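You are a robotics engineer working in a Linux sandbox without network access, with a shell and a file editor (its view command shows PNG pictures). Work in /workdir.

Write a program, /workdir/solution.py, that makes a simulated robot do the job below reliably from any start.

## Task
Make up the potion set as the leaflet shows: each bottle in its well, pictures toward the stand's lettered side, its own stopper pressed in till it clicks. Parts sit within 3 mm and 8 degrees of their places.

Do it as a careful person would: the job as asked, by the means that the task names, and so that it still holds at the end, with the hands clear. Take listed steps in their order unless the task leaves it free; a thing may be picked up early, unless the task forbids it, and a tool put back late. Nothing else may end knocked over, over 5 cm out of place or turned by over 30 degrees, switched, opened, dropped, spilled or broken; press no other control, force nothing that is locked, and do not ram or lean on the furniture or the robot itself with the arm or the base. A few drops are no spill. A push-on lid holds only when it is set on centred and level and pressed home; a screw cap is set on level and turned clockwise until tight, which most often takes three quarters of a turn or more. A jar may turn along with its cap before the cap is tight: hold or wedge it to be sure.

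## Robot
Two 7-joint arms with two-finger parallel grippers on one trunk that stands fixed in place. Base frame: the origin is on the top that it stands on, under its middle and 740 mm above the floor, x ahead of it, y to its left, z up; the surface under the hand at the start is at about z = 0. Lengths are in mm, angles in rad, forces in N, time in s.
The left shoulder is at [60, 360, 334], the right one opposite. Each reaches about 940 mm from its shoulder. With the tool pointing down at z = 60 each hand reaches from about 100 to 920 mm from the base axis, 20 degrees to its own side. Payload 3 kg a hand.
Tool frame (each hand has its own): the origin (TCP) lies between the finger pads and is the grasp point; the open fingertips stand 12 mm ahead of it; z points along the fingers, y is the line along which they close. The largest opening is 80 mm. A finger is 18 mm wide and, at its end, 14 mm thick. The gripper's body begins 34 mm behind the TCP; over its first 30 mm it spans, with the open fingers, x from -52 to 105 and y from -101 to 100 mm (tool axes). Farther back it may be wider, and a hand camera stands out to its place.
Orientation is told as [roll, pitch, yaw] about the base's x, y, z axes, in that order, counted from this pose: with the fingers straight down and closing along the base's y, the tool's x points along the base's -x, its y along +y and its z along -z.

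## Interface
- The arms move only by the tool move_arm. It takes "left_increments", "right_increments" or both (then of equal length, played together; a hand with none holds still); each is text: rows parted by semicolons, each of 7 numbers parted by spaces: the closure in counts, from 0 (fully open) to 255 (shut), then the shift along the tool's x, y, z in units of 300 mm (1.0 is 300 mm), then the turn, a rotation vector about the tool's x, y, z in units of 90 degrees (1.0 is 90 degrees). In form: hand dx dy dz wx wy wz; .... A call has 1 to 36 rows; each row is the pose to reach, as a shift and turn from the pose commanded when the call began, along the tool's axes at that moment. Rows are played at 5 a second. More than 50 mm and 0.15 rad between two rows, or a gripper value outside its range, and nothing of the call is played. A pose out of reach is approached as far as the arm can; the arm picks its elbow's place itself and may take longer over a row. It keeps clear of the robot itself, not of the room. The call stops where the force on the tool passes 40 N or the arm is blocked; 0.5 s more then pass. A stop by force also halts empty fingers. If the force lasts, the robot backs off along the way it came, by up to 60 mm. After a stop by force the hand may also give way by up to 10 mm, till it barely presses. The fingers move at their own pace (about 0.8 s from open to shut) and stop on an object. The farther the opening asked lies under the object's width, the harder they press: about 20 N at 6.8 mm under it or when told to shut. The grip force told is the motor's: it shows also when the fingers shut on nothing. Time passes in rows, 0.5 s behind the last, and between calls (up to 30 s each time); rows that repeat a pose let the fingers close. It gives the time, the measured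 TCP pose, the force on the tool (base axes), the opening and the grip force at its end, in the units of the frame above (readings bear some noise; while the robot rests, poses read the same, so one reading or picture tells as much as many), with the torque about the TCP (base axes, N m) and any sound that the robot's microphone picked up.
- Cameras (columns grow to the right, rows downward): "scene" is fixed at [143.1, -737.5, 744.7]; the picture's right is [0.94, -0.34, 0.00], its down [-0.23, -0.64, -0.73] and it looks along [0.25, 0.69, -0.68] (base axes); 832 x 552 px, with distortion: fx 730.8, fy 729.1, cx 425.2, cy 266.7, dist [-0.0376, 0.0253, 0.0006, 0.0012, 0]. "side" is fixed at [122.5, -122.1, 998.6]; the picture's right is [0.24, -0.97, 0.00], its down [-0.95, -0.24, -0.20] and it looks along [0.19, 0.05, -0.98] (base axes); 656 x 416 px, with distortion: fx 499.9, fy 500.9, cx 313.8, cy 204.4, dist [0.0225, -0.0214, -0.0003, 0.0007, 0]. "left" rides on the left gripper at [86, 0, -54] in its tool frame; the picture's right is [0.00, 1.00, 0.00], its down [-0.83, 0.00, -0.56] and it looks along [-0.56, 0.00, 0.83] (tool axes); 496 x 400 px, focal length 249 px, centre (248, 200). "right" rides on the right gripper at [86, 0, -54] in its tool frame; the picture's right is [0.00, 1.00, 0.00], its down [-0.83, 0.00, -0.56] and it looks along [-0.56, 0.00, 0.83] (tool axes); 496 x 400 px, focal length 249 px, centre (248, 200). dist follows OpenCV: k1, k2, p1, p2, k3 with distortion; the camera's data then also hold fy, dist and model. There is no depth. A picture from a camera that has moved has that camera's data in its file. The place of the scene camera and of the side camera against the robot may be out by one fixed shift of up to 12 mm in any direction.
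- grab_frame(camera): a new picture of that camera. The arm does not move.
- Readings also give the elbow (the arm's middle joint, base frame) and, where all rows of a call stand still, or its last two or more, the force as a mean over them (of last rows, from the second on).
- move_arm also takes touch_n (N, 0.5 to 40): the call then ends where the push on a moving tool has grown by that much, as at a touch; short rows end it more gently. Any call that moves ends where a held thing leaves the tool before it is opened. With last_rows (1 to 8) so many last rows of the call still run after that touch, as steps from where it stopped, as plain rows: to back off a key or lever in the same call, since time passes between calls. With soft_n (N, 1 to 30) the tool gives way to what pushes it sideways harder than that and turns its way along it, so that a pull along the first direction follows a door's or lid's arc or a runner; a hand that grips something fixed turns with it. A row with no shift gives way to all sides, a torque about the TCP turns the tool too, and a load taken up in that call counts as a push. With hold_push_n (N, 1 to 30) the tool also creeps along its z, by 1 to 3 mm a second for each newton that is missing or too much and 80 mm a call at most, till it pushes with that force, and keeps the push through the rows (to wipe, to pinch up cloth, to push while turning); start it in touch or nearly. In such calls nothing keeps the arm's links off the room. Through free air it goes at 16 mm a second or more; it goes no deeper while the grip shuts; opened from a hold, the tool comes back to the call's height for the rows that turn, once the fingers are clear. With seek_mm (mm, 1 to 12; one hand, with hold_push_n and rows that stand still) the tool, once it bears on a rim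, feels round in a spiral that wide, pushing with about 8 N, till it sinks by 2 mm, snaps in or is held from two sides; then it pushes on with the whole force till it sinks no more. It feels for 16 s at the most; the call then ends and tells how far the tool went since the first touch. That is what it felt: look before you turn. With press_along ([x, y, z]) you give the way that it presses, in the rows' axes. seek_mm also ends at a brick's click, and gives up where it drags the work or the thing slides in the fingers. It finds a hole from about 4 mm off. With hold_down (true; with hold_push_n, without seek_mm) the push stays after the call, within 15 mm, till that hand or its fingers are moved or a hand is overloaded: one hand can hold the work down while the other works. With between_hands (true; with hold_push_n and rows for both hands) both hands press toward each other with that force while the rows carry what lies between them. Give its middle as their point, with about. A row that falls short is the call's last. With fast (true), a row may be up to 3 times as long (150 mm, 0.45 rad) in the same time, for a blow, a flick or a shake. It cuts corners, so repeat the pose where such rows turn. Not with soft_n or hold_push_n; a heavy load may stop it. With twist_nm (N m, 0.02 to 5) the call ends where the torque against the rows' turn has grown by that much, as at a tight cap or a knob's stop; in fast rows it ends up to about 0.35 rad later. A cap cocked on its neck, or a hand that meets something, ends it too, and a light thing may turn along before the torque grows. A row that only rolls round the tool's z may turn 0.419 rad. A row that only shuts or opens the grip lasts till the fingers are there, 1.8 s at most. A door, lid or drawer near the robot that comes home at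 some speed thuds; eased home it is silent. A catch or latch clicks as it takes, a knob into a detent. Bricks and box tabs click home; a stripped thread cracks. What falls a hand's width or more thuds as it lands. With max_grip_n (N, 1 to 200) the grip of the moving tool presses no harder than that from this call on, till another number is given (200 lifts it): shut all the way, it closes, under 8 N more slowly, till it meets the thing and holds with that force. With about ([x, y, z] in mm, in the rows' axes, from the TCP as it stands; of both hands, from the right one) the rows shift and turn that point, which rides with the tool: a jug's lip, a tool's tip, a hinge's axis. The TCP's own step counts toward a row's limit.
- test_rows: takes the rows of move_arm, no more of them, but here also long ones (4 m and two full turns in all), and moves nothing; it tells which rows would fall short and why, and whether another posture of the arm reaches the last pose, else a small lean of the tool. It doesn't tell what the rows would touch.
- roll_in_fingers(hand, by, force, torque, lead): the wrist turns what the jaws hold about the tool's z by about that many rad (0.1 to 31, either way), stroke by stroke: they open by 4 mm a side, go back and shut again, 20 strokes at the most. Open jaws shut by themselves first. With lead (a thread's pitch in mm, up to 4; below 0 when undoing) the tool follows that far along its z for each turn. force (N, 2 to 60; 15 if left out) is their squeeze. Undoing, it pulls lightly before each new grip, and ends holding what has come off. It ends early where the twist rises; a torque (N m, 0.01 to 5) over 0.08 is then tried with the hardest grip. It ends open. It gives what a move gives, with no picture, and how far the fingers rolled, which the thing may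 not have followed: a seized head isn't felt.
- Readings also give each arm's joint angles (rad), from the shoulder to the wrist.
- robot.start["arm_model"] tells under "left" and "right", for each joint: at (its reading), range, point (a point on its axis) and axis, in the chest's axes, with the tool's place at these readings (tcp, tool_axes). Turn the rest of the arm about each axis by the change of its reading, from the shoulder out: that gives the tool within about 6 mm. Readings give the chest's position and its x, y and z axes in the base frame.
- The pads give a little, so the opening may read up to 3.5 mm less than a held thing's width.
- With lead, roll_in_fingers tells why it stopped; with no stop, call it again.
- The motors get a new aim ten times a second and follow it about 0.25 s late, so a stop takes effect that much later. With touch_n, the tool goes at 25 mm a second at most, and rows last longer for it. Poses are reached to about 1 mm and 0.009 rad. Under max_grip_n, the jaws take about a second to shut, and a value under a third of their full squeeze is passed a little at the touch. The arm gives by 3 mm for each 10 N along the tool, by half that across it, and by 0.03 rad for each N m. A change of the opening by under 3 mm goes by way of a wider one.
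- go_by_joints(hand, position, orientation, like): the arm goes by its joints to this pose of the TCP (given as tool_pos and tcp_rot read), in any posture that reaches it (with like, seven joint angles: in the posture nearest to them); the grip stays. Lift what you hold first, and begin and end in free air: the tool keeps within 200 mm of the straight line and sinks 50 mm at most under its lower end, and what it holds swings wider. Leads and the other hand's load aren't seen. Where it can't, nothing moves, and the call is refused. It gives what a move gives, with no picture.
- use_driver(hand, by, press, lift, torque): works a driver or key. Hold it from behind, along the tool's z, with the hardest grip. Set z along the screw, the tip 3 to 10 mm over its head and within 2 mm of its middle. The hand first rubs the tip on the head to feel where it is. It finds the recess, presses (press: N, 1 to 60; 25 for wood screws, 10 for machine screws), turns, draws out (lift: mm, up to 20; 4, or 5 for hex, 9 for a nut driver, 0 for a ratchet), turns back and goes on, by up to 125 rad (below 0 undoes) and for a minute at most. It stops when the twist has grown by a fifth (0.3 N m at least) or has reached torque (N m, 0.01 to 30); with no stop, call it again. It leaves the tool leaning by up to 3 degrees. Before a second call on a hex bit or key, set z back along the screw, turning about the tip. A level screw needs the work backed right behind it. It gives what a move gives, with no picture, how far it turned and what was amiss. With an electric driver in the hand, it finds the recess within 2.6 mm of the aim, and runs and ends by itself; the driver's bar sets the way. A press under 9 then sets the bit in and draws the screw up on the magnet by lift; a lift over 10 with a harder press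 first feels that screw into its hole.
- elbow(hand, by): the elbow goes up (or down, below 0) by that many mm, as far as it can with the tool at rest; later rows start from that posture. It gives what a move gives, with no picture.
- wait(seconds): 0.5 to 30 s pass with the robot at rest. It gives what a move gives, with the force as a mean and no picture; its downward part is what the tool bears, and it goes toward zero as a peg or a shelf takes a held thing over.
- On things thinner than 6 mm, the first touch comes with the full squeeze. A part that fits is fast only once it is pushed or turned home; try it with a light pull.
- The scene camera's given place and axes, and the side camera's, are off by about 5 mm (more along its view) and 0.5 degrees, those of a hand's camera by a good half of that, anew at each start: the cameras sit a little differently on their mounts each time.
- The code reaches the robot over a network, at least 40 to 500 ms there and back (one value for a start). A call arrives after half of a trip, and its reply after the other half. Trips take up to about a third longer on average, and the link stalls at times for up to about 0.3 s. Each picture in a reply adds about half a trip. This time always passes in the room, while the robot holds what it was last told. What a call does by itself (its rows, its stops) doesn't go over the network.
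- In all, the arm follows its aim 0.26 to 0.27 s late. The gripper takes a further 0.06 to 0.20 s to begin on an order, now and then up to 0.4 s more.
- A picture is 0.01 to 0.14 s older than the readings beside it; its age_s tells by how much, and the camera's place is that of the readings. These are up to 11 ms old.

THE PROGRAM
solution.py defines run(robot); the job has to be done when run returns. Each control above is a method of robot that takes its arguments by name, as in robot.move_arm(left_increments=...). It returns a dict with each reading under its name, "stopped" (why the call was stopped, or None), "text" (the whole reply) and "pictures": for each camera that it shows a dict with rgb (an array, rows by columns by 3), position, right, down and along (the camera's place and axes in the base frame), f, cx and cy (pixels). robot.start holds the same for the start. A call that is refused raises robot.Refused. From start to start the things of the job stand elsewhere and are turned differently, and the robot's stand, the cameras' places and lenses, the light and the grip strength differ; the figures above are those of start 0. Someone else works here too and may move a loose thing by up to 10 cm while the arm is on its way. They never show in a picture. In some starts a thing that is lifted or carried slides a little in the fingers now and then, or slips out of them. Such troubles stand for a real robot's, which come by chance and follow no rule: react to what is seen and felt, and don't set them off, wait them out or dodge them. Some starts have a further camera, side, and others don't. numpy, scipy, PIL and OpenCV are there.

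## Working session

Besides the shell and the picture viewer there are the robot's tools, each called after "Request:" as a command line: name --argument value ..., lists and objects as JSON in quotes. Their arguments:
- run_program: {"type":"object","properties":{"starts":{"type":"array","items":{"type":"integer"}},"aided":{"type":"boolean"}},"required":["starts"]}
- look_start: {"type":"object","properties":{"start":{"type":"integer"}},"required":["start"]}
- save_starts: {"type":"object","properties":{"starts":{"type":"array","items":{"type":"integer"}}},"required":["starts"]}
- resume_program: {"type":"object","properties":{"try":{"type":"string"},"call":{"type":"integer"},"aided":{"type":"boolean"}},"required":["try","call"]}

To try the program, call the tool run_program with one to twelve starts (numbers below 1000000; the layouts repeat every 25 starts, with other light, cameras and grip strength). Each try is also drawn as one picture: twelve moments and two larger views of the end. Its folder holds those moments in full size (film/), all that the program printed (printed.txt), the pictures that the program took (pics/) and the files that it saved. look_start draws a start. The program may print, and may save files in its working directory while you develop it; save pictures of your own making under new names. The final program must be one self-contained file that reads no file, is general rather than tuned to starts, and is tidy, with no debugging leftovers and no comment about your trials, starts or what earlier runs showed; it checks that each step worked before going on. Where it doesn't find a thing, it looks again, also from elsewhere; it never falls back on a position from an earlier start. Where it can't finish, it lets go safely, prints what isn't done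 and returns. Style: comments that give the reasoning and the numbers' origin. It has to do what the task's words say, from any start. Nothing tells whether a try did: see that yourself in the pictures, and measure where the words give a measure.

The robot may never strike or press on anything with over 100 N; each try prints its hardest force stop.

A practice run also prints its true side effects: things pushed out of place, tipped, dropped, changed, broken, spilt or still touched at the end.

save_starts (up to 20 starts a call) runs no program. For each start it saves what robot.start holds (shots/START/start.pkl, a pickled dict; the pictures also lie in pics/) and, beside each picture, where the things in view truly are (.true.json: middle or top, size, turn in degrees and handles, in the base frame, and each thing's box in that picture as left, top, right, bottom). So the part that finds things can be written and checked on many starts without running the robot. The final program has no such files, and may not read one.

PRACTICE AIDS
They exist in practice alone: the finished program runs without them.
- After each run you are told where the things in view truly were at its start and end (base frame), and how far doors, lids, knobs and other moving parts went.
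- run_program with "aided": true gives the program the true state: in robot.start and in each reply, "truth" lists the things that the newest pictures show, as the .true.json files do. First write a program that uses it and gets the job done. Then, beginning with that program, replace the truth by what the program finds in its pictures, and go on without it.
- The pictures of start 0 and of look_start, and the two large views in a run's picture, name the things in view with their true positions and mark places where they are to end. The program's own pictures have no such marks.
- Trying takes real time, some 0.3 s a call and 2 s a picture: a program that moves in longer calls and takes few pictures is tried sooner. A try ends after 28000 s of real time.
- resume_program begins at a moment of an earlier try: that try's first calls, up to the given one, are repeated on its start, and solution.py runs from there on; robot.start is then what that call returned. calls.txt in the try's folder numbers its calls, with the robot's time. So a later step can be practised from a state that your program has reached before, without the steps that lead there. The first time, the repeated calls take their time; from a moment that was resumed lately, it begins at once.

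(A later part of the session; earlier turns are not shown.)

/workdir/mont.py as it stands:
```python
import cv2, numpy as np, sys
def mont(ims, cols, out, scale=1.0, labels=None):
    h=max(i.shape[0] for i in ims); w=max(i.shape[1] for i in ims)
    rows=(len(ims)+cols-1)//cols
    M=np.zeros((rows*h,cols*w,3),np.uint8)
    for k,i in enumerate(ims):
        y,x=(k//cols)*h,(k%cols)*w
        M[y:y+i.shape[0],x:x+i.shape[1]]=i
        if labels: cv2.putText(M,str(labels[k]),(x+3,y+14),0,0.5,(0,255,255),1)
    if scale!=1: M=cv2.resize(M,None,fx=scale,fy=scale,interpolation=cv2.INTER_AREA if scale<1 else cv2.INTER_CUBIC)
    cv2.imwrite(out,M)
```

View /workdir/v/a.png

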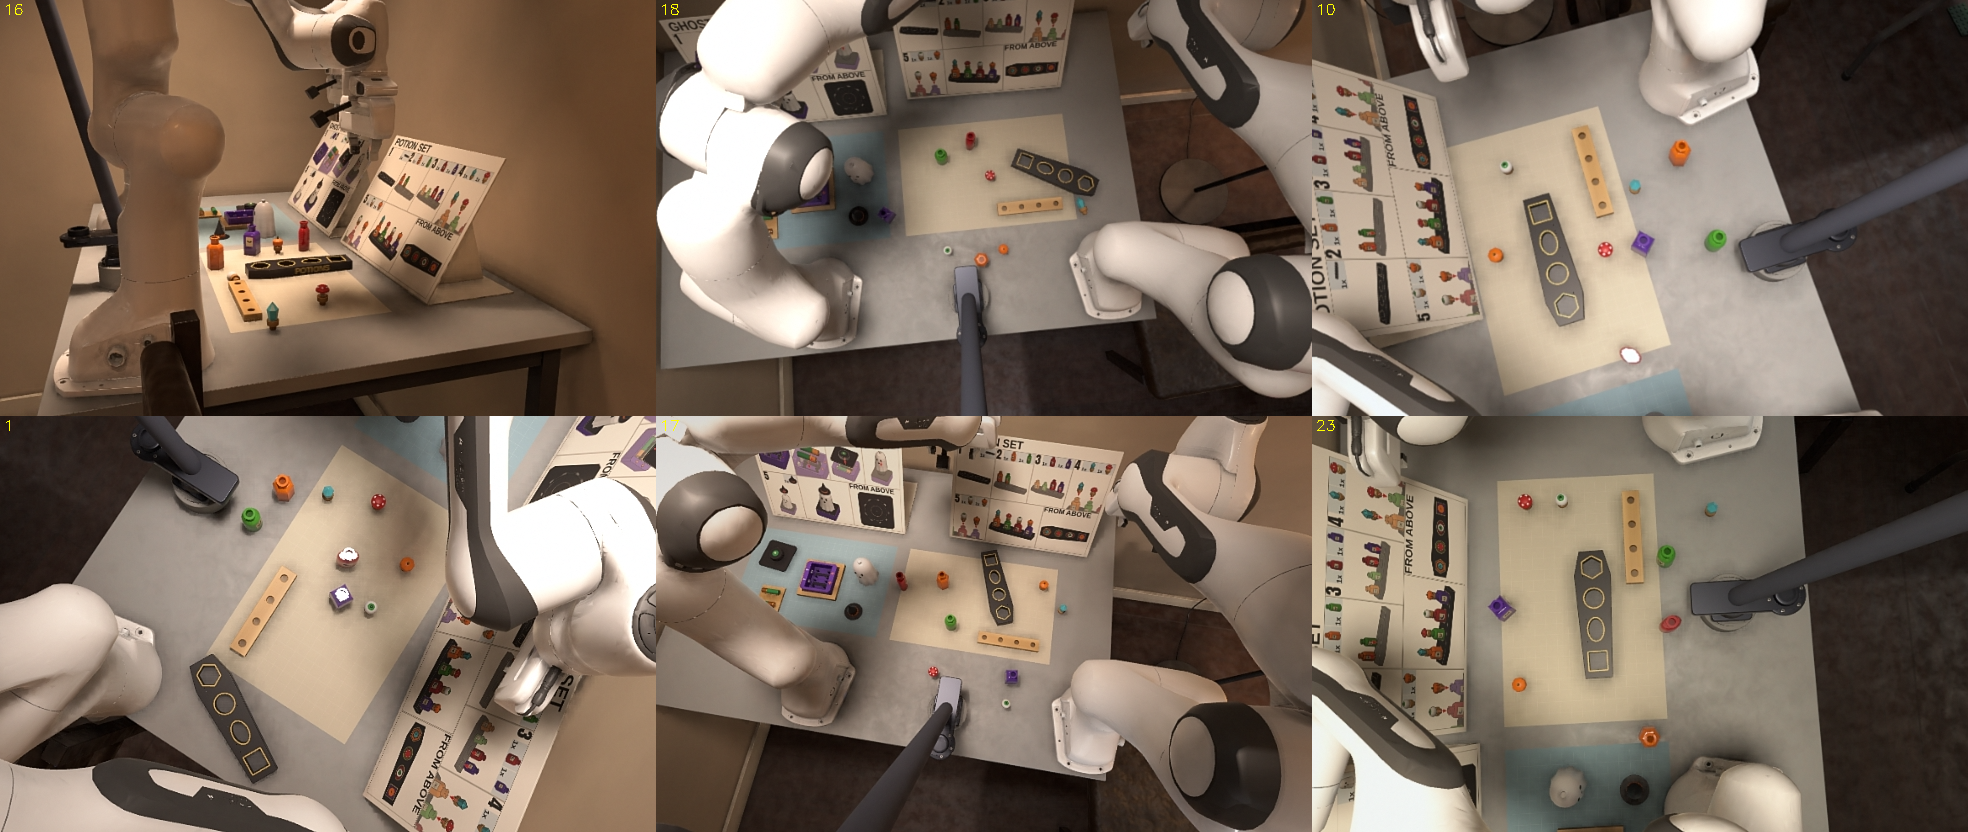

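```bash
cd /workdir; cat > xlib.py <<'E'
import numpy as np, cv2, time, pickle
from scipy.spatial.transform import Rotation as Rot
R0=np.diag([-1.,1,-1])
def rpy2R(r): return Rot.from_euler('xyz',r).as_matrix()@R0
def R2rpy(R): return Rot.from_matrix(R@R0).as_euler('xyz')
class X:
    def __init__(s,robot):
        s.r=robot; s.last=robot.start; s.grip={'left':0,'right':0}; s.n=0; s.log=[]
    def pose(s,h): return np.array(s.last[h+'_tool_pos'],float),rpy2R(s.last[h+'_tcp_rot'])
    def rows(s,h,p,R,grip=None,step=45,ang=0.14):
        p0,Rc=s.pose(h); d=Rc.T@(np.array(p,float)-p0); w=Rot.from_matrix(Rc.T@R).as_rotvec()
        n=int(max(1,np.ceil(np.linalg.norm(d)/step),np.ceil(np.linalg.norm(w)/ang)))
        g=s.grip[h] if grip is None else grip
        return '; '.join('%d '%g+' '.join('%.5f'%v for v in np.r_[d*k/n/300,w*k/n/(np.pi/2)]) for k in range(1,n+1))
    def go(s,h,p,R,grip=None,step=45,ang=0.14,**kw):
        rows=s.rows(h,p,R,grip,step,ang)
        if grip is not None: s.grip[h]=grip
        t=time.time()
        s.last=s.r.move_arm(**{h+'_increments':rows},**kw)
        pp,RR=s.pose(h)
        print('go',h,np.round(p,1),np.round(R2rpy(R),2),'err',np.round(pp-p,1),np.round(Rot.from_matrix(RR@R.T).as_rotvec(),3),s.last['stopped'],list(s.last.get('pictures',{})),'%.1fs'%(time.time()-t),'t',s.last['t'],'F',s.last[h+'_wrist_force'],'w',s.last[h+'_gripper_width'],s.last[h+'_grip_force'])
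        return s.last
    def keep(s,tag,rep=None):
        rep=rep or s.last
        s.log.append((tag,rep))
    def dump(s): pickle.dump(s.log,open('log.pkl','wb'))
E
cat xlib.py > solution.py; cat >> solution.py <<'E'
def run(robot):
    x=X(robot)
    x.keep('start')
    r=x.go('left',[400,380,380],rpy2R([0,0,0])); print(r['text']); print({k:v for k,v in r.items() if k not in('pictures','text')})
    r=x.go('right',[500,-376,350],rpy2R([0,0,0]))
    for y in (-290,-170,-50):
        x.go('right',[560,y,330],rpy2R([0,-0.3,0])); x.keep('leaf')
    for y in (-50,-170,-290):
        x.go('right',[560,y,200],rpy2R([0,-0.3,0])); x.keep('leaf')
    x.go('right',[400,-200,300],rpy2R([0,0,0])); x.keep('a')
    t=time.time(); r=robot.grab_frame(camera='right'); print(time.time()-t, r['text'], list(r))
    x.keep('grab',r)
    t=time.time(); r=robot.test_rows(right_increments=x.rows('right',[86,-40,60],rpy2R([0,0,0]),step=100)); print(time.time()-t, r)
    t=time.time(); r=robot.test_rows(right_increments=x.rows('right',[86,-40,60],rpy2R([0,0,2.8]),step=100,ang=1)); print(time.time()-t, r)
    t=time.time(); r=robot.wait(seconds=0.5); print(time.time()-t, r['text'])
    x.dump()
E
```

```text
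(no output)
```

Request:
run_program --starts '[0]' --aided true

```text
start 0: the program ran to its end; ended at 17 s after 13 calls; force stops 0; side effects: none; picture: runs/004_start0/film.png
truly, at the start (base frame, mm): potion stand middle [366.0, -97.0, 10.0], turned -90.0 degrees; round potion bottle middle [294.0, -104.0, 35.0], turned -86.0 degrees; square potion bottle middle [454.0, -150.0, 35.0], turned 37.0 degrees; six-sided potion bottle middle [204.0, -17.0, 35.0], turned -129.0 degrees; oval potion bottle middle [300.0, -306.0, 35.0], turned -60.0 degrees; toadstool stopper middle [169.0, 64.0, 20.0], turned 127.0 degrees; pumpkin stopper middle [229.0, 78.0, 21.0], turned 157.0 degrees; crystal stopper middle [162.0, -227.0, 25.0], turned 154.0 degrees; eyeball stopper middle [520.0, -27.0, 20.0], turned 167.0 degrees; leaflet middle [657.0, -171.0, 133.0], turned -91.0 degrees; ghost shade middle [396.0, 253.0, 48.0], turned -100.0 degrees; leaflet middle [645.0, 383.0, 133.0], turned -90.0 degrees
truly, at the end (base frame, mm): potion stand middle [366.0, -97.0, 10.0], turned -90.0 degrees; round potion bottle middle [294.0, -104.0, 35.0], turned -86.0 degrees; square potion bottle middle [454.0, -150.0, 35.0], turned 37.0 degrees; six-sided potion bottle middle [204.0, -17.0, 35.0], turned -129.0 degrees; oval potion bottle middle [300.0, -306.0, 35.0], turned -60.0 degrees; toadstool stopper middle [169.0, 64.0, 20.0], turned 127.0 degrees; pumpkin stopper middle [229.0, 78.0, 21.0], turned 157.0 degrees; crystal stopper middle [162.0, -227.0, 25.0], turned 154.0 degrees; eyeball stopper middle [520.0, -27.0, 20.0], turned 167.0 degrees; leaflet middle [657.0, -171.0, 133.0], turned -91.0 degrees; ghost shade middle [396.0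, 253.0, 48.0], turned -100.0 degrees; night light base middle [361.0, 383.0, 15.0], turned -90.0 degrees; leaflet middle [645.0, 383.0, 133.0], turned -90.0 degrees; witch hat middle [281.0, 268.0, 23.0], turned -90.0 degrees
}, {'name': 'square potion bottle', 'centre': [454.0, -150.0, 35.0], 'size': [30.0, 30.0, 70.0], 'yaw': 37.0, 'tilt': 0, 'foot_top_z': [0.0, 70.0]}, {'name': 'six-sided potion bottle', 'centre': [204.0, -17.0, 35.0], 'size': [37.0, 32.0, 70.0], 'yaw': -129.0, 'tilt': 0, 'foot_top_z': [0.0, 70.0]}, {'name': 'oval potion bottle', 'centre': [300.0, -306.0, 35.0], 'size': [38.0, 25.0, 70.0], 'yaw': -60.0, 'tilt': 0, 'foot_top_z': [0.0, 70.0]}, {'name': 'toadstool stopper', 'centre': [169.0, 64.0, 20.0], 'size': [26.0, 26.0, 39.0], 'yaw': 127.0, 'tilt': 0, 'foot_top_z': [0.0, 39.0]}, {'name': 'pumpkin stopper', 'centre': [229.0, 78.0, 21.0], 'size': [25.0, 25.0, 42.0], 'yaw': 157.0, 'tilt': 0, 'foot_top_z': [0.0, 42.0]}, {'name': 'crystal stopper', 'centre': [162.0, -227.0, 25.0], 'size': [21.0, 21.0, 49.0], 'yaw': 154.0, 'tilt': 0, 'foot_top_z': [0.0, 49.0]}, {'name': 'eyeball stopper', 'centre': [520.0, -27.0, 20.0], 'size': [23.0, 23.0, 39.0], 'yaw': 167.0, 'tilt': 0, 'foot_top_z': [0.0, 39.0]}, {'name': 'leaflet', 'centre': [657.0, -171.0, 133.0], 'size': [420.0, 193.0, 265.0], 'yaw': -91.0, 'tilt': 0, 'foot_top_z': [0.0, 265.0]}, {'name': 'ghost shade', 'centre': [396.0, 253.0, 48.0], 'size': [61.0, 61.0, 96.0], 'yaw': -100.0, 'tilt': 0, 'foot_top_z': [0.0, 96.0]}, {'name': 'night light base', 'centre': [361.0, 383.0, 15.0], 'size': [88.0, 88.0, 30.0], 'yaw': -90.0, 'tilt': 0, 'foot_top_z': [0.0, 30.0]}, {'name': 'leaflet', 'centre': [645.0, 383.0, 133.0], 'size': [420.0, 193.0, 265.0], 'yaw': -90.0, 'tilt': 0, 'foot_top_z': [0.0, 265.0]}, {'name':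 'witch hat', 'centre': [281.0, 268.0, 23.0], 'size': [52.0, 52.0, 46.0], 'yaw': -90.0, 'tilt': 0, 'foot_top_z': [0.0, 46.0]}], 'pictures': {}}
0.5093076229095459 t: 16.6
left_tool_pos: [400.2, 381.6, 379.4]
left_tcp_rot: [0.0, 0.0, 0.0]
left_wrist_force: [0.6, 0.3, 0.2]
left_mean force: [-0.22, -0.15, -0.13]
left_moment: [0.02, 0.01, 0.0]
left_gripper_width: 80.0
left_grip_force: 0.0
left_joint angles: [0.148, -0.702, -0.178, 2.583, -0.12, 1.255, 0.049]
left_elbow: [-76.5, 396.2, 628.5]
right_tool_pos: [401.6, -199.6, 300.1]
right_tcp_rot: [-0.001, 0.003, 0.0]
right_wrist_force: [-0.2, 0.1, -0.3]
right_mean force: [0.45, 0.33, 0.0]
right_moment: [-0.03, 0.02, 0.02]
right_gripper_width: 80.0
right_grip_force: 0.1
right_joint angles: [0.112, -0.511, 0.318, 2.642, 0.183, 1.0, 0.29]
right_elbow: [-28.7, -343.5, 646.9]
chest position: [0.1, -0.1, 333.9]
chest axes: [[1.0, 0.0, 0.0], [0.0, 1.0, 0.0], [0.0, 0.0, 1.0]]
```

```bash
cd /workdir/runs/004_start0; ls . pics film; cut -c1-700 printed.txt | grep -v '^left_\|^right_\|^chest'; cat calls.txt | cut -c1-200
```

```text
.:
calls.txt
film
film.png
log.pkl
pics
printed.txt
solution.py

film:
00_0s.png
01_0s.png
02_6s.png
03_6s.png
04_6s.png
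05_11s.png
06_11s.png
07_17s.png
08_17s.png
09_17s.png
10_17s.png
11_17s.png

pics:
000_left.json
000_left.png
000_right.json
000_right.png
000_scene.json
000_scene.png
000_side.json
000_side.png
012_right.json
012_right.png
go left [400 380 380] [0. 0. 0.] err [-0.5  2.1 -0.7] [-0.004 -0.004 -0.   ] None [] 1.2s t 2.6 F [-1.3, 0.7, 0.9] w 80.0 0.1
t: 2.6
left joints allow a turn about the tool's z of: [4.538, -3.142]
{'stopped': None, 't': 2.6, 'left_tool_pos': [399.5, 382.1, 379.3], 'left_tcp_rot': [-0.004, -0.004, 0.0], 'left_wrist_force': [-1.3, 0.7, 0.9], 'left_moment': [0.0, 0.0, 0.01], 'left_gripper_width': 80.0, 'left_grip_force': 0.1, 'left_joint angles': [0.148, -0.705, -0.18, 2.587, -0.119, 1.253, 0.047], 'left_elbow': [-81.2, 394.7, 628.8], 'right_tool_pos': [514.9, -376.3, 249.3], 'right_tcp_rot': [0.0, 0.0, 0.0], 'right_wrist_force': [0.3, -1.1, -0.4], 'right_moment': [0.01, -0.01, -0.04], 'right_gripper_width': 80.0, 'right_grip_force': 0.0, 'right_joint angles': [-0.056, -0.161, 0.019, 2.485, 0.005, 0.817, -0.04], 'right_elbow': [92.3, -361.0, 659.0], "left joints allow a turn about the to
go right [ 500 -376  350] [0. 0. 0.] err [-0.3 -0.2  0.5] [ 0.    -0.002  0.   ] None [] 0.7s t 4.0 F [0.0, 0.0, 0.3] w 80.0 0.1
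go right [ 560 -290  330] [ 0.  -0.3  0. ] err [-0.5 -0.2 -0.5] [ 0.     0.002 -0.002] None [] 0.7s t 5.6 F [0.1, 0.4, -1.2] w 80.0 0.2
go right [ 560 -170  330] [ 0.  -0.3  0. ] err [-0.1  0.5 -0.6] [-0.003  0.    -0.003] None [] 1.1s t 7.0 F [0.0, -0.5, 1.2] w 80.0 0.0
go right [560 -50 330] [ 0.  -0.3  0. ] err [-0.7  0.4  1. ] [-0.    -0.     0.004] None [] 0.6s t 8.4 F [0.5, 0.5, 0.4] w 80.0 0.1
go right [560 -50 200] [ 0.  -0.3  0. ] err [ 0.1 -0.4  0.7] [ 0.004 -0.002  0.005] None [] 0.9s t 9.8 F [-1.2, 0.4, -0.6] w 80.0 0.2
go right [ 560 -170  200] [ 0.  -0.3  0. ] err [ 0.3 -0.8  0. ] [ 0.007 -0.002 -0.002] None [] 1.1s t 11.2 F [-0.7, 0.1, -0.9] w 80.0 0.1
go right [ 560 -290  200] [ 0.  -0.3  0. ] err [-1.2  0.6  0.3] [-0.004  0.001  0.001] None [] 1.1s t 12.6 F [0.6, -0.2, -0.2] w 80.0 0.1
go right [ 400 -200  300] [0. 0. 0.] err [1.6 0.7 0.5] [-0.002 -0.002 -0.   ] None [] 0.7s t 14.4 F [-0.1, 0.2, 1.0] w 80.0 0.0
0.5752308368682861 taken ['stopped', 'text', 'taken', 'truth', 'pictures']
0.2535097599029541 {'stopped': None, 'text': 'every row is in reach', 'every row is in reach': '', 'truth': [{'name': 'potion stand', 'centre': [366.0, -97.0, 10.0], 'size': [228.0, 66.0, 20.0], 'yaw': -90.0, 'tilt': 0, 'foot_top_z': [0.0, 20.0]}, {'name': 'round potion bottle', 'centre': [294.0, -104.0, 35.0], 'size': [32.0, 32.0, 70.0], 'yaw': -86.0, 'tilt': 0, 'foot_top_z': [0.0, 70.0]}, {'name': 'square potion bottle', 'centre': [454.0, -150.0, 35.0], 'size': [30.0, 30.0, 70.0], 'yaw': 37.0, 'tilt': 0, 'foot_top_z': [0.0, 70.0]}, {'name': 'six-sided potion bottle', 'centre': [204.0, -17.0, 35.0], 'size': [37.0, 32.0, 70.0], 'yaw': -129.0, 'tilt': 0, 'foot_top_z': [0.0, 70.0]}, {'name': '
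0.2133162021636963 {'stopped': None, 'text': 'every row is in reach', 'every row is in reach': '', 'truth': [{'name': 'potion stand', 'centre': [366.0, -97.0, 10.0], 'size': [228.0, 66.0, 20.0], 'yaw': -90.0, 'tilt': 0, 'foot_top_z': [0.0, 20.0]}, {'name': 'round potion bottle', 'centre': [294.0, -104.0, 35.0], 'size': [32.0, 32.0, 70.0], 'yaw': -86.0, 'tilt': 0, 'foot_top_z': [0.0, 70.0]}, {'name': 'square potion bottle', 'centre': [454.0, -150.0, 35.0], 'size': [30.0, 30.0, 70.0], 'yaw': 37.0, 'tilt': 0, 'foot_top_z': [0.0, 70.0]}, {'name': 'six-sided potion bottle', 'centre': [204.0, -17.0, 35.0], 'size': [37.0, 32.0, 70.0], 'yaw': -129.0, 'tilt': 0, 'foot_top_z': [0.0, 70.0]}, {'name': '
0.5093076229095459 t: 16.6
1 2.6 s move_arm
2 4.0 s move_arm
3 5.6 s move_arm
4 7.0 s move_arm
5 8.4 s move_arm
6 9.8 s move_arm
7 11.2 s move_arm
8 12.6 s move_arm
9 14.4 s move_arm
10 14.6 s grab_frame
11 15.1 s test_rows
12 15.3 s test_rows
13 16.6 s wait
```

View /workdir/runs/004_start0/film.png

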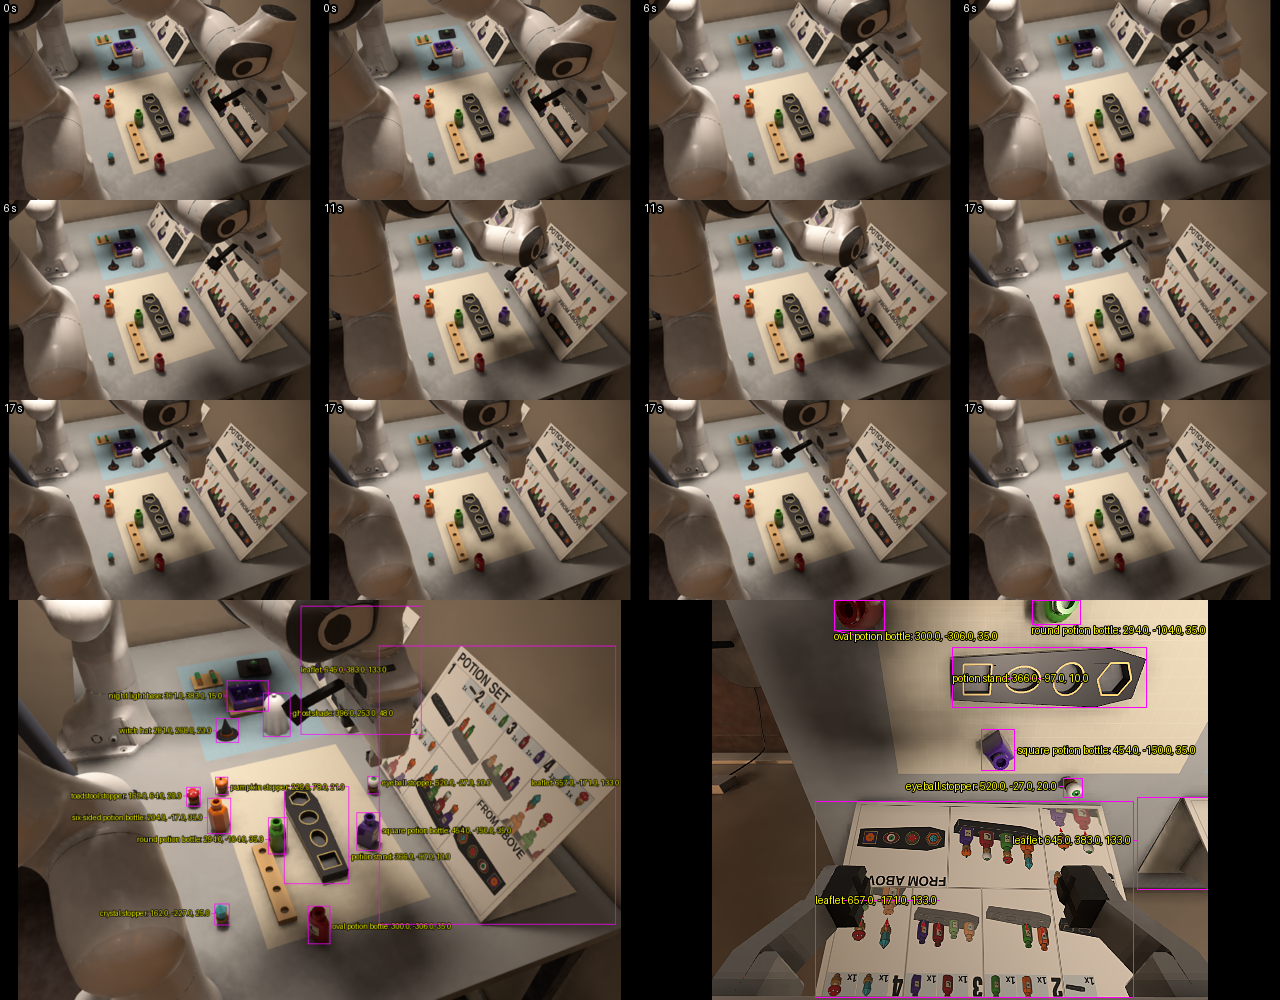

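```bash
cd /workdir; cat >> xlib.py <<'E'
def lookpose(target,yaw,elev,dist,up=0):
    """tool pose so that the camera looks at target along heading yaw, elev below level"""
    pitch=-(np.radians(55.8)-elev)
    R=rpy2R([0,pitch,yaw])
    al=np.array([np.cos(yaw)*np.cos(elev-up),np.sin(yaw)*np.cos(elev-up),-np.sin(elev-up)])
    c=np.array(target,float)-al*dist
    return c-R@np.array([86,0,-54.]),R
def snap(x,cam,tag):
    r=x.r.grab_frame(camera=cam); x.log.append((tag,cam,r['pictures'][cam],{k:v for k,v in x.last.items() if k!='pictures'},r.get('truth')))
E
cat xlib.py > solution.py; cat >> solution.py <<'E'
def run(robot):
    x=X(robot)
    r=x.go('left',[400,380,380],rpy2R([0,0,0]))
    r=x.go('right',[500,-376,350],rpy2R([0,0,0]))
    for y in (-290,-170,-50):
        x.go('right',[590,y,250],rpy2R([0,-0.45,0])); snap(x,'right','leaf')
    for y in (-50,-170,-290):
        x.go('right',[520,y,130],rpy2R([0,-0.45,0])); snap(x,'right','leaf')
    x.go('right',[400,-200,200],rpy2R([0,0,0]))
    T={t['name']:t for t in robot.start['truth']}
    for n in ['oval potion bottle','square potion bottle','round potion bottle','six-sided potion bottle','pumpkin stopper','toadstool stopper','crystal stopper','eyeball stopper','potion stand']:
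        c=np.array(T[n]['centre'])
        for yaw in (-1.2,0,1.2,2.4):
            if c[0]<210 and abs(yaw)<1: continue
            if c[0]>500 and yaw>2: continue
            R=rpy2R([0,0,yaw]); d=np.array([np.cos(yaw),np.sin(yaw),0])
            p=np.r_[c[:2],100]+d*(-10 if 'bottle' in n else 0)
            x.go('right',p,R); snap(x,'right',n)
        x.go('right',p+[0,0,30],rpy2R([0,0,0.5]))
    x.dump()
E
```

```text
(no output)
```

Request:
run_program --starts '[0]' --aided true

```text
start 0: the program ran to its end; ended at 145 s after 88 calls; force stops 0; side effects: none; picture: runs/005_start0/film.png
truly, at the start (base frame, mm): potion stand middle [366.0, -97.0, 10.0], turned -90.0 degrees; round potion bottle middle [294.0, -104.0, 35.0], turned -86.0 degrees; square potion bottle middle [454.0, -150.0, 35.0], turned 37.0 degrees; six-sided potion bottle middle [204.0, -17.0, 35.0], turned -129.0 degrees; oval potion bottle middle [300.0, -306.0, 35.0], turned -60.0 degrees; toadstool stopper middle [169.0, 64.0, 20.0], turned 127.0 degrees; pumpkin stopper middle [229.0, 78.0, 21.0], turned 157.0 degrees; crystal stopper middle [162.0, -227.0, 25.0], turned 154.0 degrees; eyeball stopper middle [520.0, -27.0, 20.0], turned 167.0 degrees; leaflet middle [657.0, -171.0, 133.0], turned -91.0 degrees; ghost shade middle [396.0, 253.0, 48.0], turned -100.0 degrees; leaflet middle [645.0, 383.0, 133.0], turned -90.0 degrees
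truly, at the end (base frame, mm): potion stand middle [366.0, -97.0, 10.0], turned -90.0 degrees; round potion bottle middle [294.0, -104.0, 35.0], turned -86.0 degrees; square potion bottle middle [454.0, -150.0, 35.0], turned 37.0 degrees; six-sided potion bottle middle [204.0, -17.0, 35.0], turned -129.0 degrees; oval potion bottle middle [300.0, -306.0, 35.0], turned -60.0 degrees; toadstool stopper middle [169.0, 64.0, 20.0], turned 127.0 degrees; pumpkin stopper middle [229.0, 78.0, 21.0], turned 157.0 degrees; crystal stopper middle [162.0, -227.0, 25.0], turned 154.0 degrees; eyeball stopper middle [520.0, -27.0, 20.0], turned 167.0 degrees; leaflet middle [657.0, -171.0, 133.0], turned -91.0 degrees; ghost shade middle [396.0, 253.0, 48.0], turned -100.0 degrees; night light base middle [361.0, 383.0, 15.0], turned -90.0 degrees; leaflet middle [645.0, 383.0, 133.0], turned -90.0 degrees; witch hat middle [281.0, 268.0, 23.0], turned -90.0 degrees
s t 88.1 F [0.4, 0.2, -0.7] w 80.0 0.1
go right [229.  78. 130.] [0.  0.  0.5] err [ 0.  -0.1  0.4] [ 0.005 -0.001 -0.001] None [] 1.3s t 92.1 F [-0.2, 0.6, -0.1] w 80.0 0.0
go right [169.  64. 100.] [ 0.   0.  -1.2] err [0.1 0.1 0.3] [ 0.001 -0.002  0.001] None [] 1.4s t 95.6 F [-0.1, -0.7, -0.2] w 80.0 0.0
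go right [169.  64. 100.] [0.  0.  1.2] err [-0.8  0.  -0.4] [-0.004 -0.003  0.001] None [] 1.4s t 100.4 F [-0.1, -0.1, 0.9] w 80.0 0.2
go right [169.  64. 100.] [0.  0.  2.4] err [ 0.6 -0.6 -0.5] [0.    0.005 0.002] None [] 1.0s t 103.4 F [-0.2, -0.2, 0.8] w 80.0 0.0
go right [169.  64. 130.] [0.  0.  0.5] err [-0.6  0.1  0.5] [ 0.004 -0.003 -0.004] None [] 1.3s t 107.4 F [0.8, -0.1, -0.1] w 80.0 0.1
go right [ 162. -227.  100.] [ 0.   0.  -1.2] err [  2.4 105.5  10.8] [0.   0.   0.61] None [] 1.1s t 110.6 F [-0.1, 0.5, 0.2] w 80.0 0.0
go right [ 162. -227.  100.] [0.  0.  1.2] err [  2.6 102.6  10.1] [-0.004  0.004 -1.711] None [] 0.7s t 112.3 F [-0.6, 0.3, -0.1] w 80.0 0.0
go right [ 162. -227.  100.] [0.  0.  2.4] err [  3.9 101.1  10. ] [-0.009 -0.006 -2.842] None [] 0.6s t 113.7 F [-0.1, 0.8, -1.0] w 80.0 0.1
go right [ 162. -227.  130.] [0.  0.  0.5] err [  3.8 101.2 -20.1] [-0.007  0.003 -0.924] None [] 0.4s t 115.1 F [0.2, -0.5, 0.3] w 80.0 0.1
go right [520. -27. 100.] [ 0.   0.  -1.2] err [ 0.9  0.  -1.5] [-0.004 -0.001  0.003] None [] 1.4s t 119.2 F [-0.6, -0.4, -0.7] w 80.0 0.1
go right [520. -27. 100.] [0. 0. 0.] err [-0.8 -0.2  0.2] [ 0.002 -0.    -0.002] None [] 1.2s t 122.2 F [-0.8, -0.8, -0.1] w 80.0 0.1
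go right [520. -27. 100.] [0.  0.  1.2] err [ 0.3 -0.3  1.1] [-0.     0.004  0.002] None [] 0.9s t 125.2 F [-0.1, -0.3, 0.5] w 80.0 0.1
go right [520. -27. 130.] [0.  0.  0.5] err [ 0.   0.  -0.7] [-0.002 -0.005  0.001] None [] 1.1s t 128.4 F [-0.2, -0.3, 0.2] w 80.0 0.1
go right [366. -97. 100.] [ 0.   0.  -1.2] err [ 0.  -0.3  0.8] [ 0.003 -0.002 -0.002] None [] 1.5s t 131.8 F [-0.2, 0.6, -0.7] w 80.0 0.2
go right [366. -97. 100.] [0. 0. 0.] err [-0.1  0.5 -0.3] [-0.005  0.005 -0.002] None [] 1.0s t 134.8 F [-0.6, -0.9, 0.6] w 80.0 0.0
go right [366. -97. 100.] [0.  0.  1.2] err [ 0.   0.5 -0.3] [-0.001 -0.002  0.001] None [] 1.0s t 137.8 F [-0.6, -0.2, 0.2] w 80.0 0.1
go right [366. -97. 100.] [0.  0.  2.4] err [-0.4 -0.9  0.5] [ 0.001 -0.001 -0.002] None [] 1.1s t 140.9 F [-0.4, 0.0, -0.4] w 80.0 0.2
go right [366. -97. 130.] [0.  0.  0.5] err [0.2 0.4 0. ] [ 0.    -0.004  0.001] None [] 1.9s t 144.9 F [0.1, -0.2, 0.1] w 80.0 0.0
```

```bash
cd /workdir; python3 -c "
from mont import *
import pickle
L=pickle.load(open('runs/005_start0/log.pkl','rb'))
ims=[l[2]['rgb'][::-1,::-1,::-1] for l in L if l[0]=='leaf']
mont(ims,3,'v/a.png',1.33)
print([ (i,l[0]) for i,l in enumerate(L)])
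print([l[3]['text'] for l in L if l[0]=='crystal stopper'][0])
ims=[l[2]['rgb'][::-1,::-1,::-1] for l in L if 'bottle' in l[0]]
mont(ims,4,'v/b.png',1)
"
```

```text
[(0, 'leaf'), (1, 'leaf'), (2, 'leaf'), (3, 'leaf'), (4, 'leaf'), (5, 'leaf'), (6, 'oval potion bottle'), (7, 'oval potion bottle'), (8, 'oval potion bottle'), (9, 'oval potion bottle'), (10, 'square potion bottle'), (11, 'square potion bottle'), (12, 'square potion bottle'), (13, 'square potion bottle'), (14, 'round potion bottle'), (15, 'round potion bottle'), (16, 'round potion bottle'), (17, 'round potion bottle'), (18, 'six-sided potion bottle'), (19, 'six-sided potion bottle'), (20, 'six-sided potion bottle'), (21, 'pumpkin stopper'), (22, 'pumpkin stopper'), (23, 'pumpkin stopper'), (24, 'pumpkin stopper'), (25, 'toadstool stopper'), (26, 'toadstool stopper'), (27, 'toadstool stopper'), (28, 'crystal stopper'), (29, 'crystal stopper'), (30, 'crystal stopper'), (31, 'eyeball stopper'), (32, 'eyeball stopper'), (33, 'eyeball stopper'), (34, 'potion stand'), (35, 'potion stand'), (36, 'potion stand'), (37, 'potion stand')]
t: 110.6
left_tool_pos: [400.1, 381.6, 379.8]
left_tcp_rot: [0.0, 0.0, -0.002]
left_wrist_force: [-0.7, -0.7, -0.4]
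left_moment: [0.02, 0.0, 0.04]
left_gripper_width: 80.0
left_grip_force: 0.0
left_joint angles: [0.147, -0.702, -0.176, 2.581, -0.12, 1.257, 0.049]
left_elbow: [-76.3, 396.0, 627.6]
right_tool_pos: [164.4, -121.5, 110.8]
right_tcp_rot: [0.0, 0.0, -0.59]
right_wrist_force: [-0.1, 0.5, 0.2]
right_moment: [-0.03, 0.01, 0.0]
right_gripper_width: 80.0
right_grip_force: 0.0
right_joint angles: [0.178, -0.977, 1.478, 3.033, 1.407, 0.991, 0.895]
right_elbow: [-207.3, -325.6, 515.6]
right hand out of reach, approached as far as the arm can: row 9 (row 9: joint 4 at its end (1 is at the shoulder); short by 16.0 mm and 0.087 rad)
right joints allow a turn about the tool's z of: [1.047, -4.538]
chest position: [0.1, -0.1, 333.9]
chest axes: [[1.0, -0.0001, 0.0], [0.0001, 1.0, 0.0], [0.0, 0.0, 1.0]]
```

View /workdir/v/a.png

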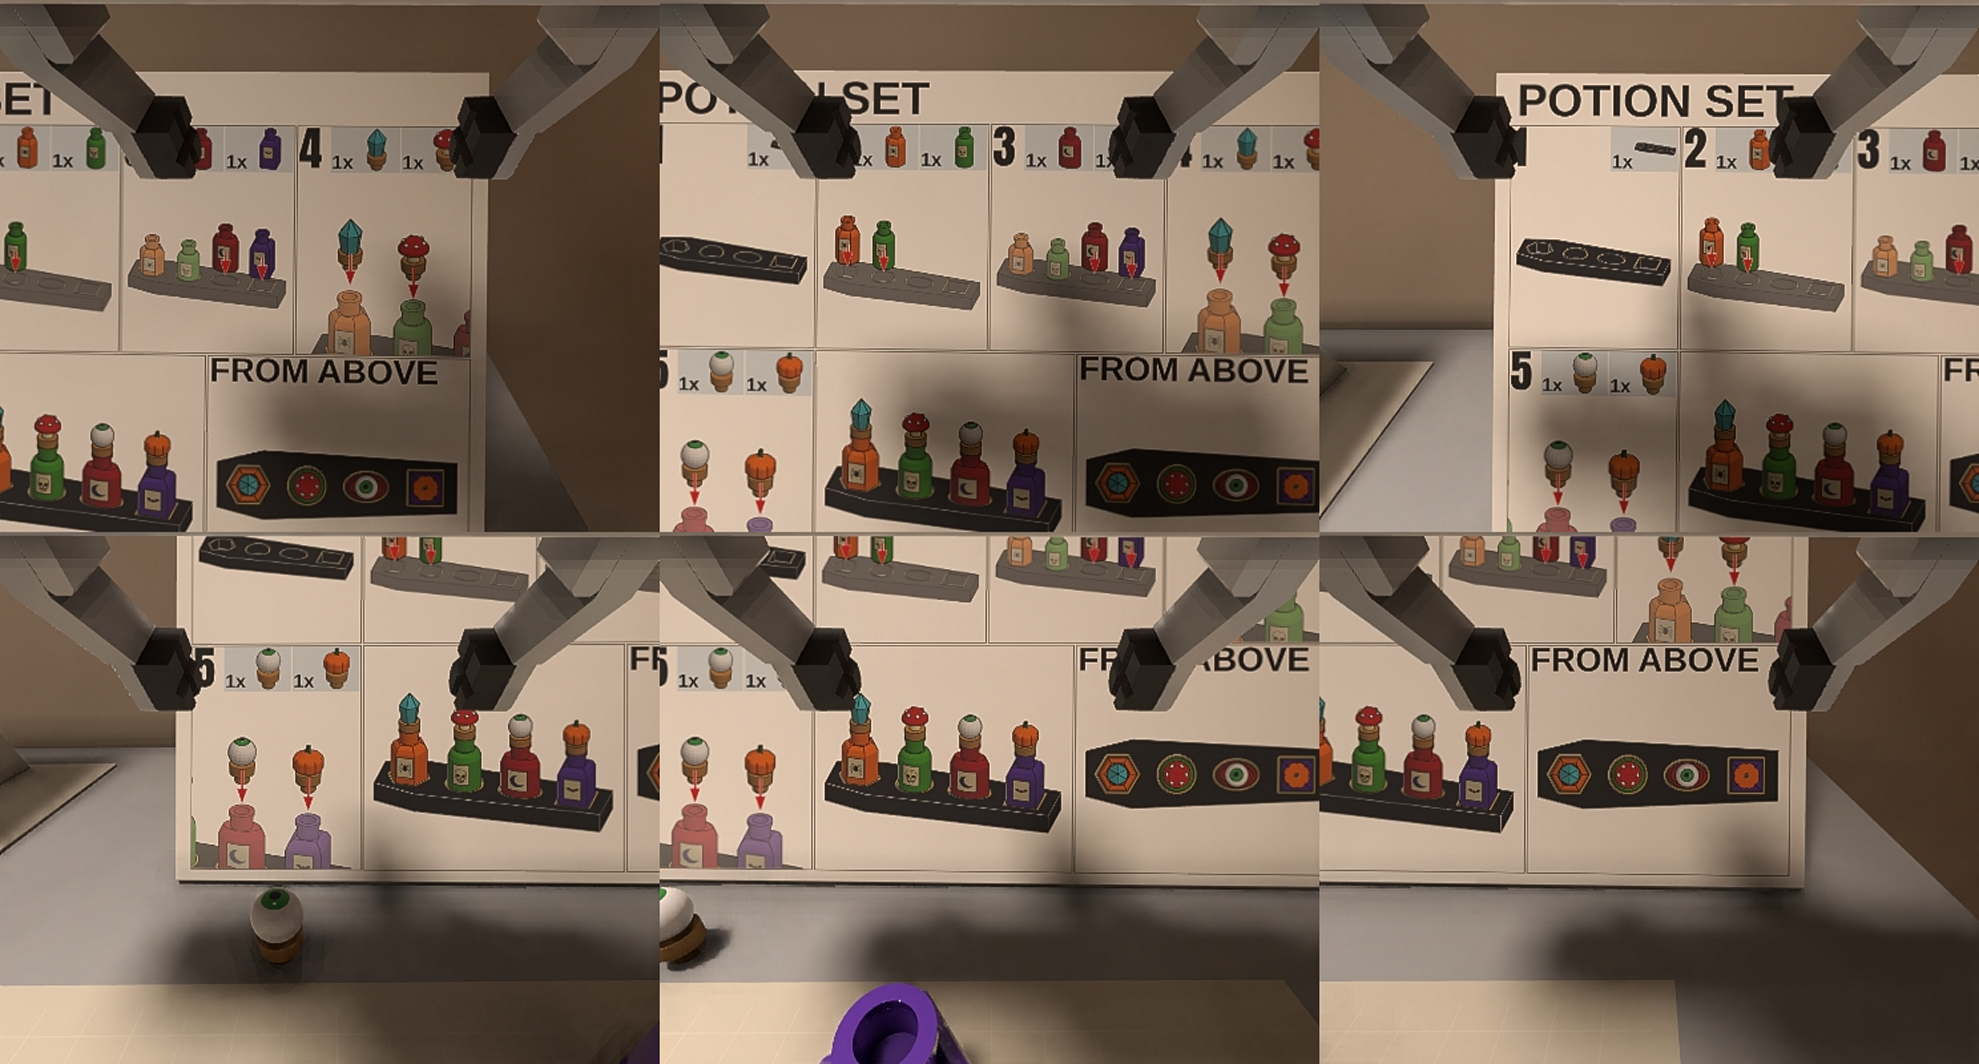

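View /workdir/v/b.png

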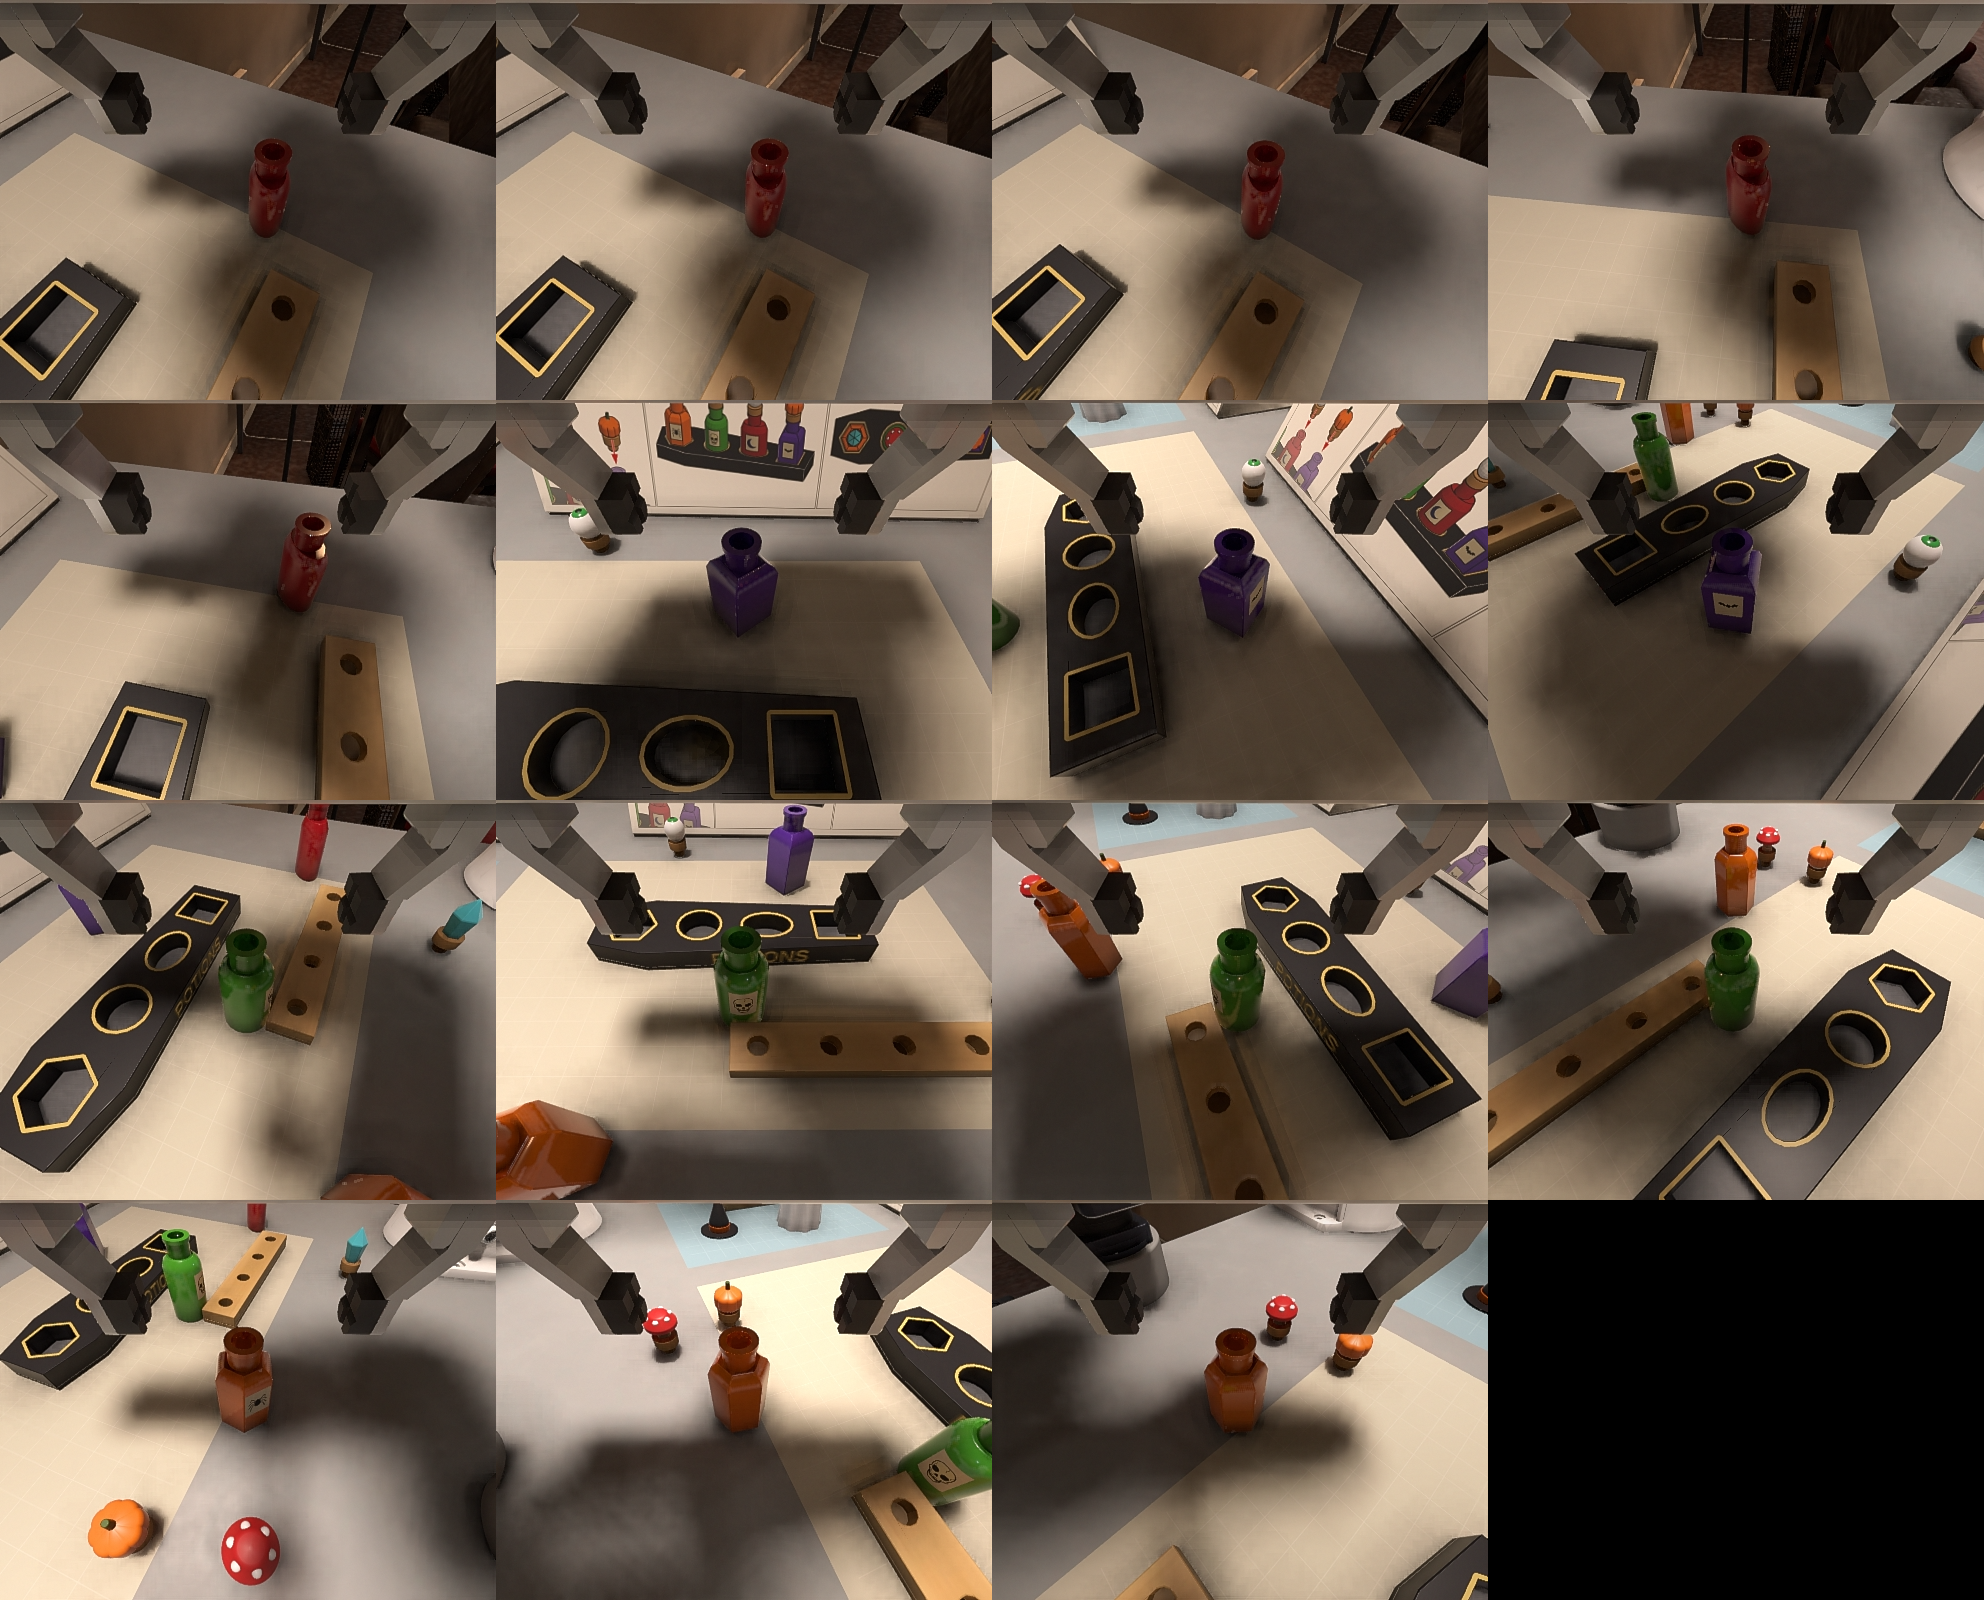

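```bash
cd /workdir; python3 -c "
from mont import *
import pickle
L=pickle.load(open('runs/005_start0/log.pkl','rb'))
ims=[cv2.resize(l[2]['rgb'][::-1,::-1,::-1][110:250,178:318],None,fx=3.5,fy=3.5,interpolation=cv2.INTER_CUBIC) for i,l in enumerate(L) if i in (22,23,26,27,31,32,13,15,18,12,6,14)]
mont(ims,4,'v/b.png',1)
"
```

```text
(no output)
```

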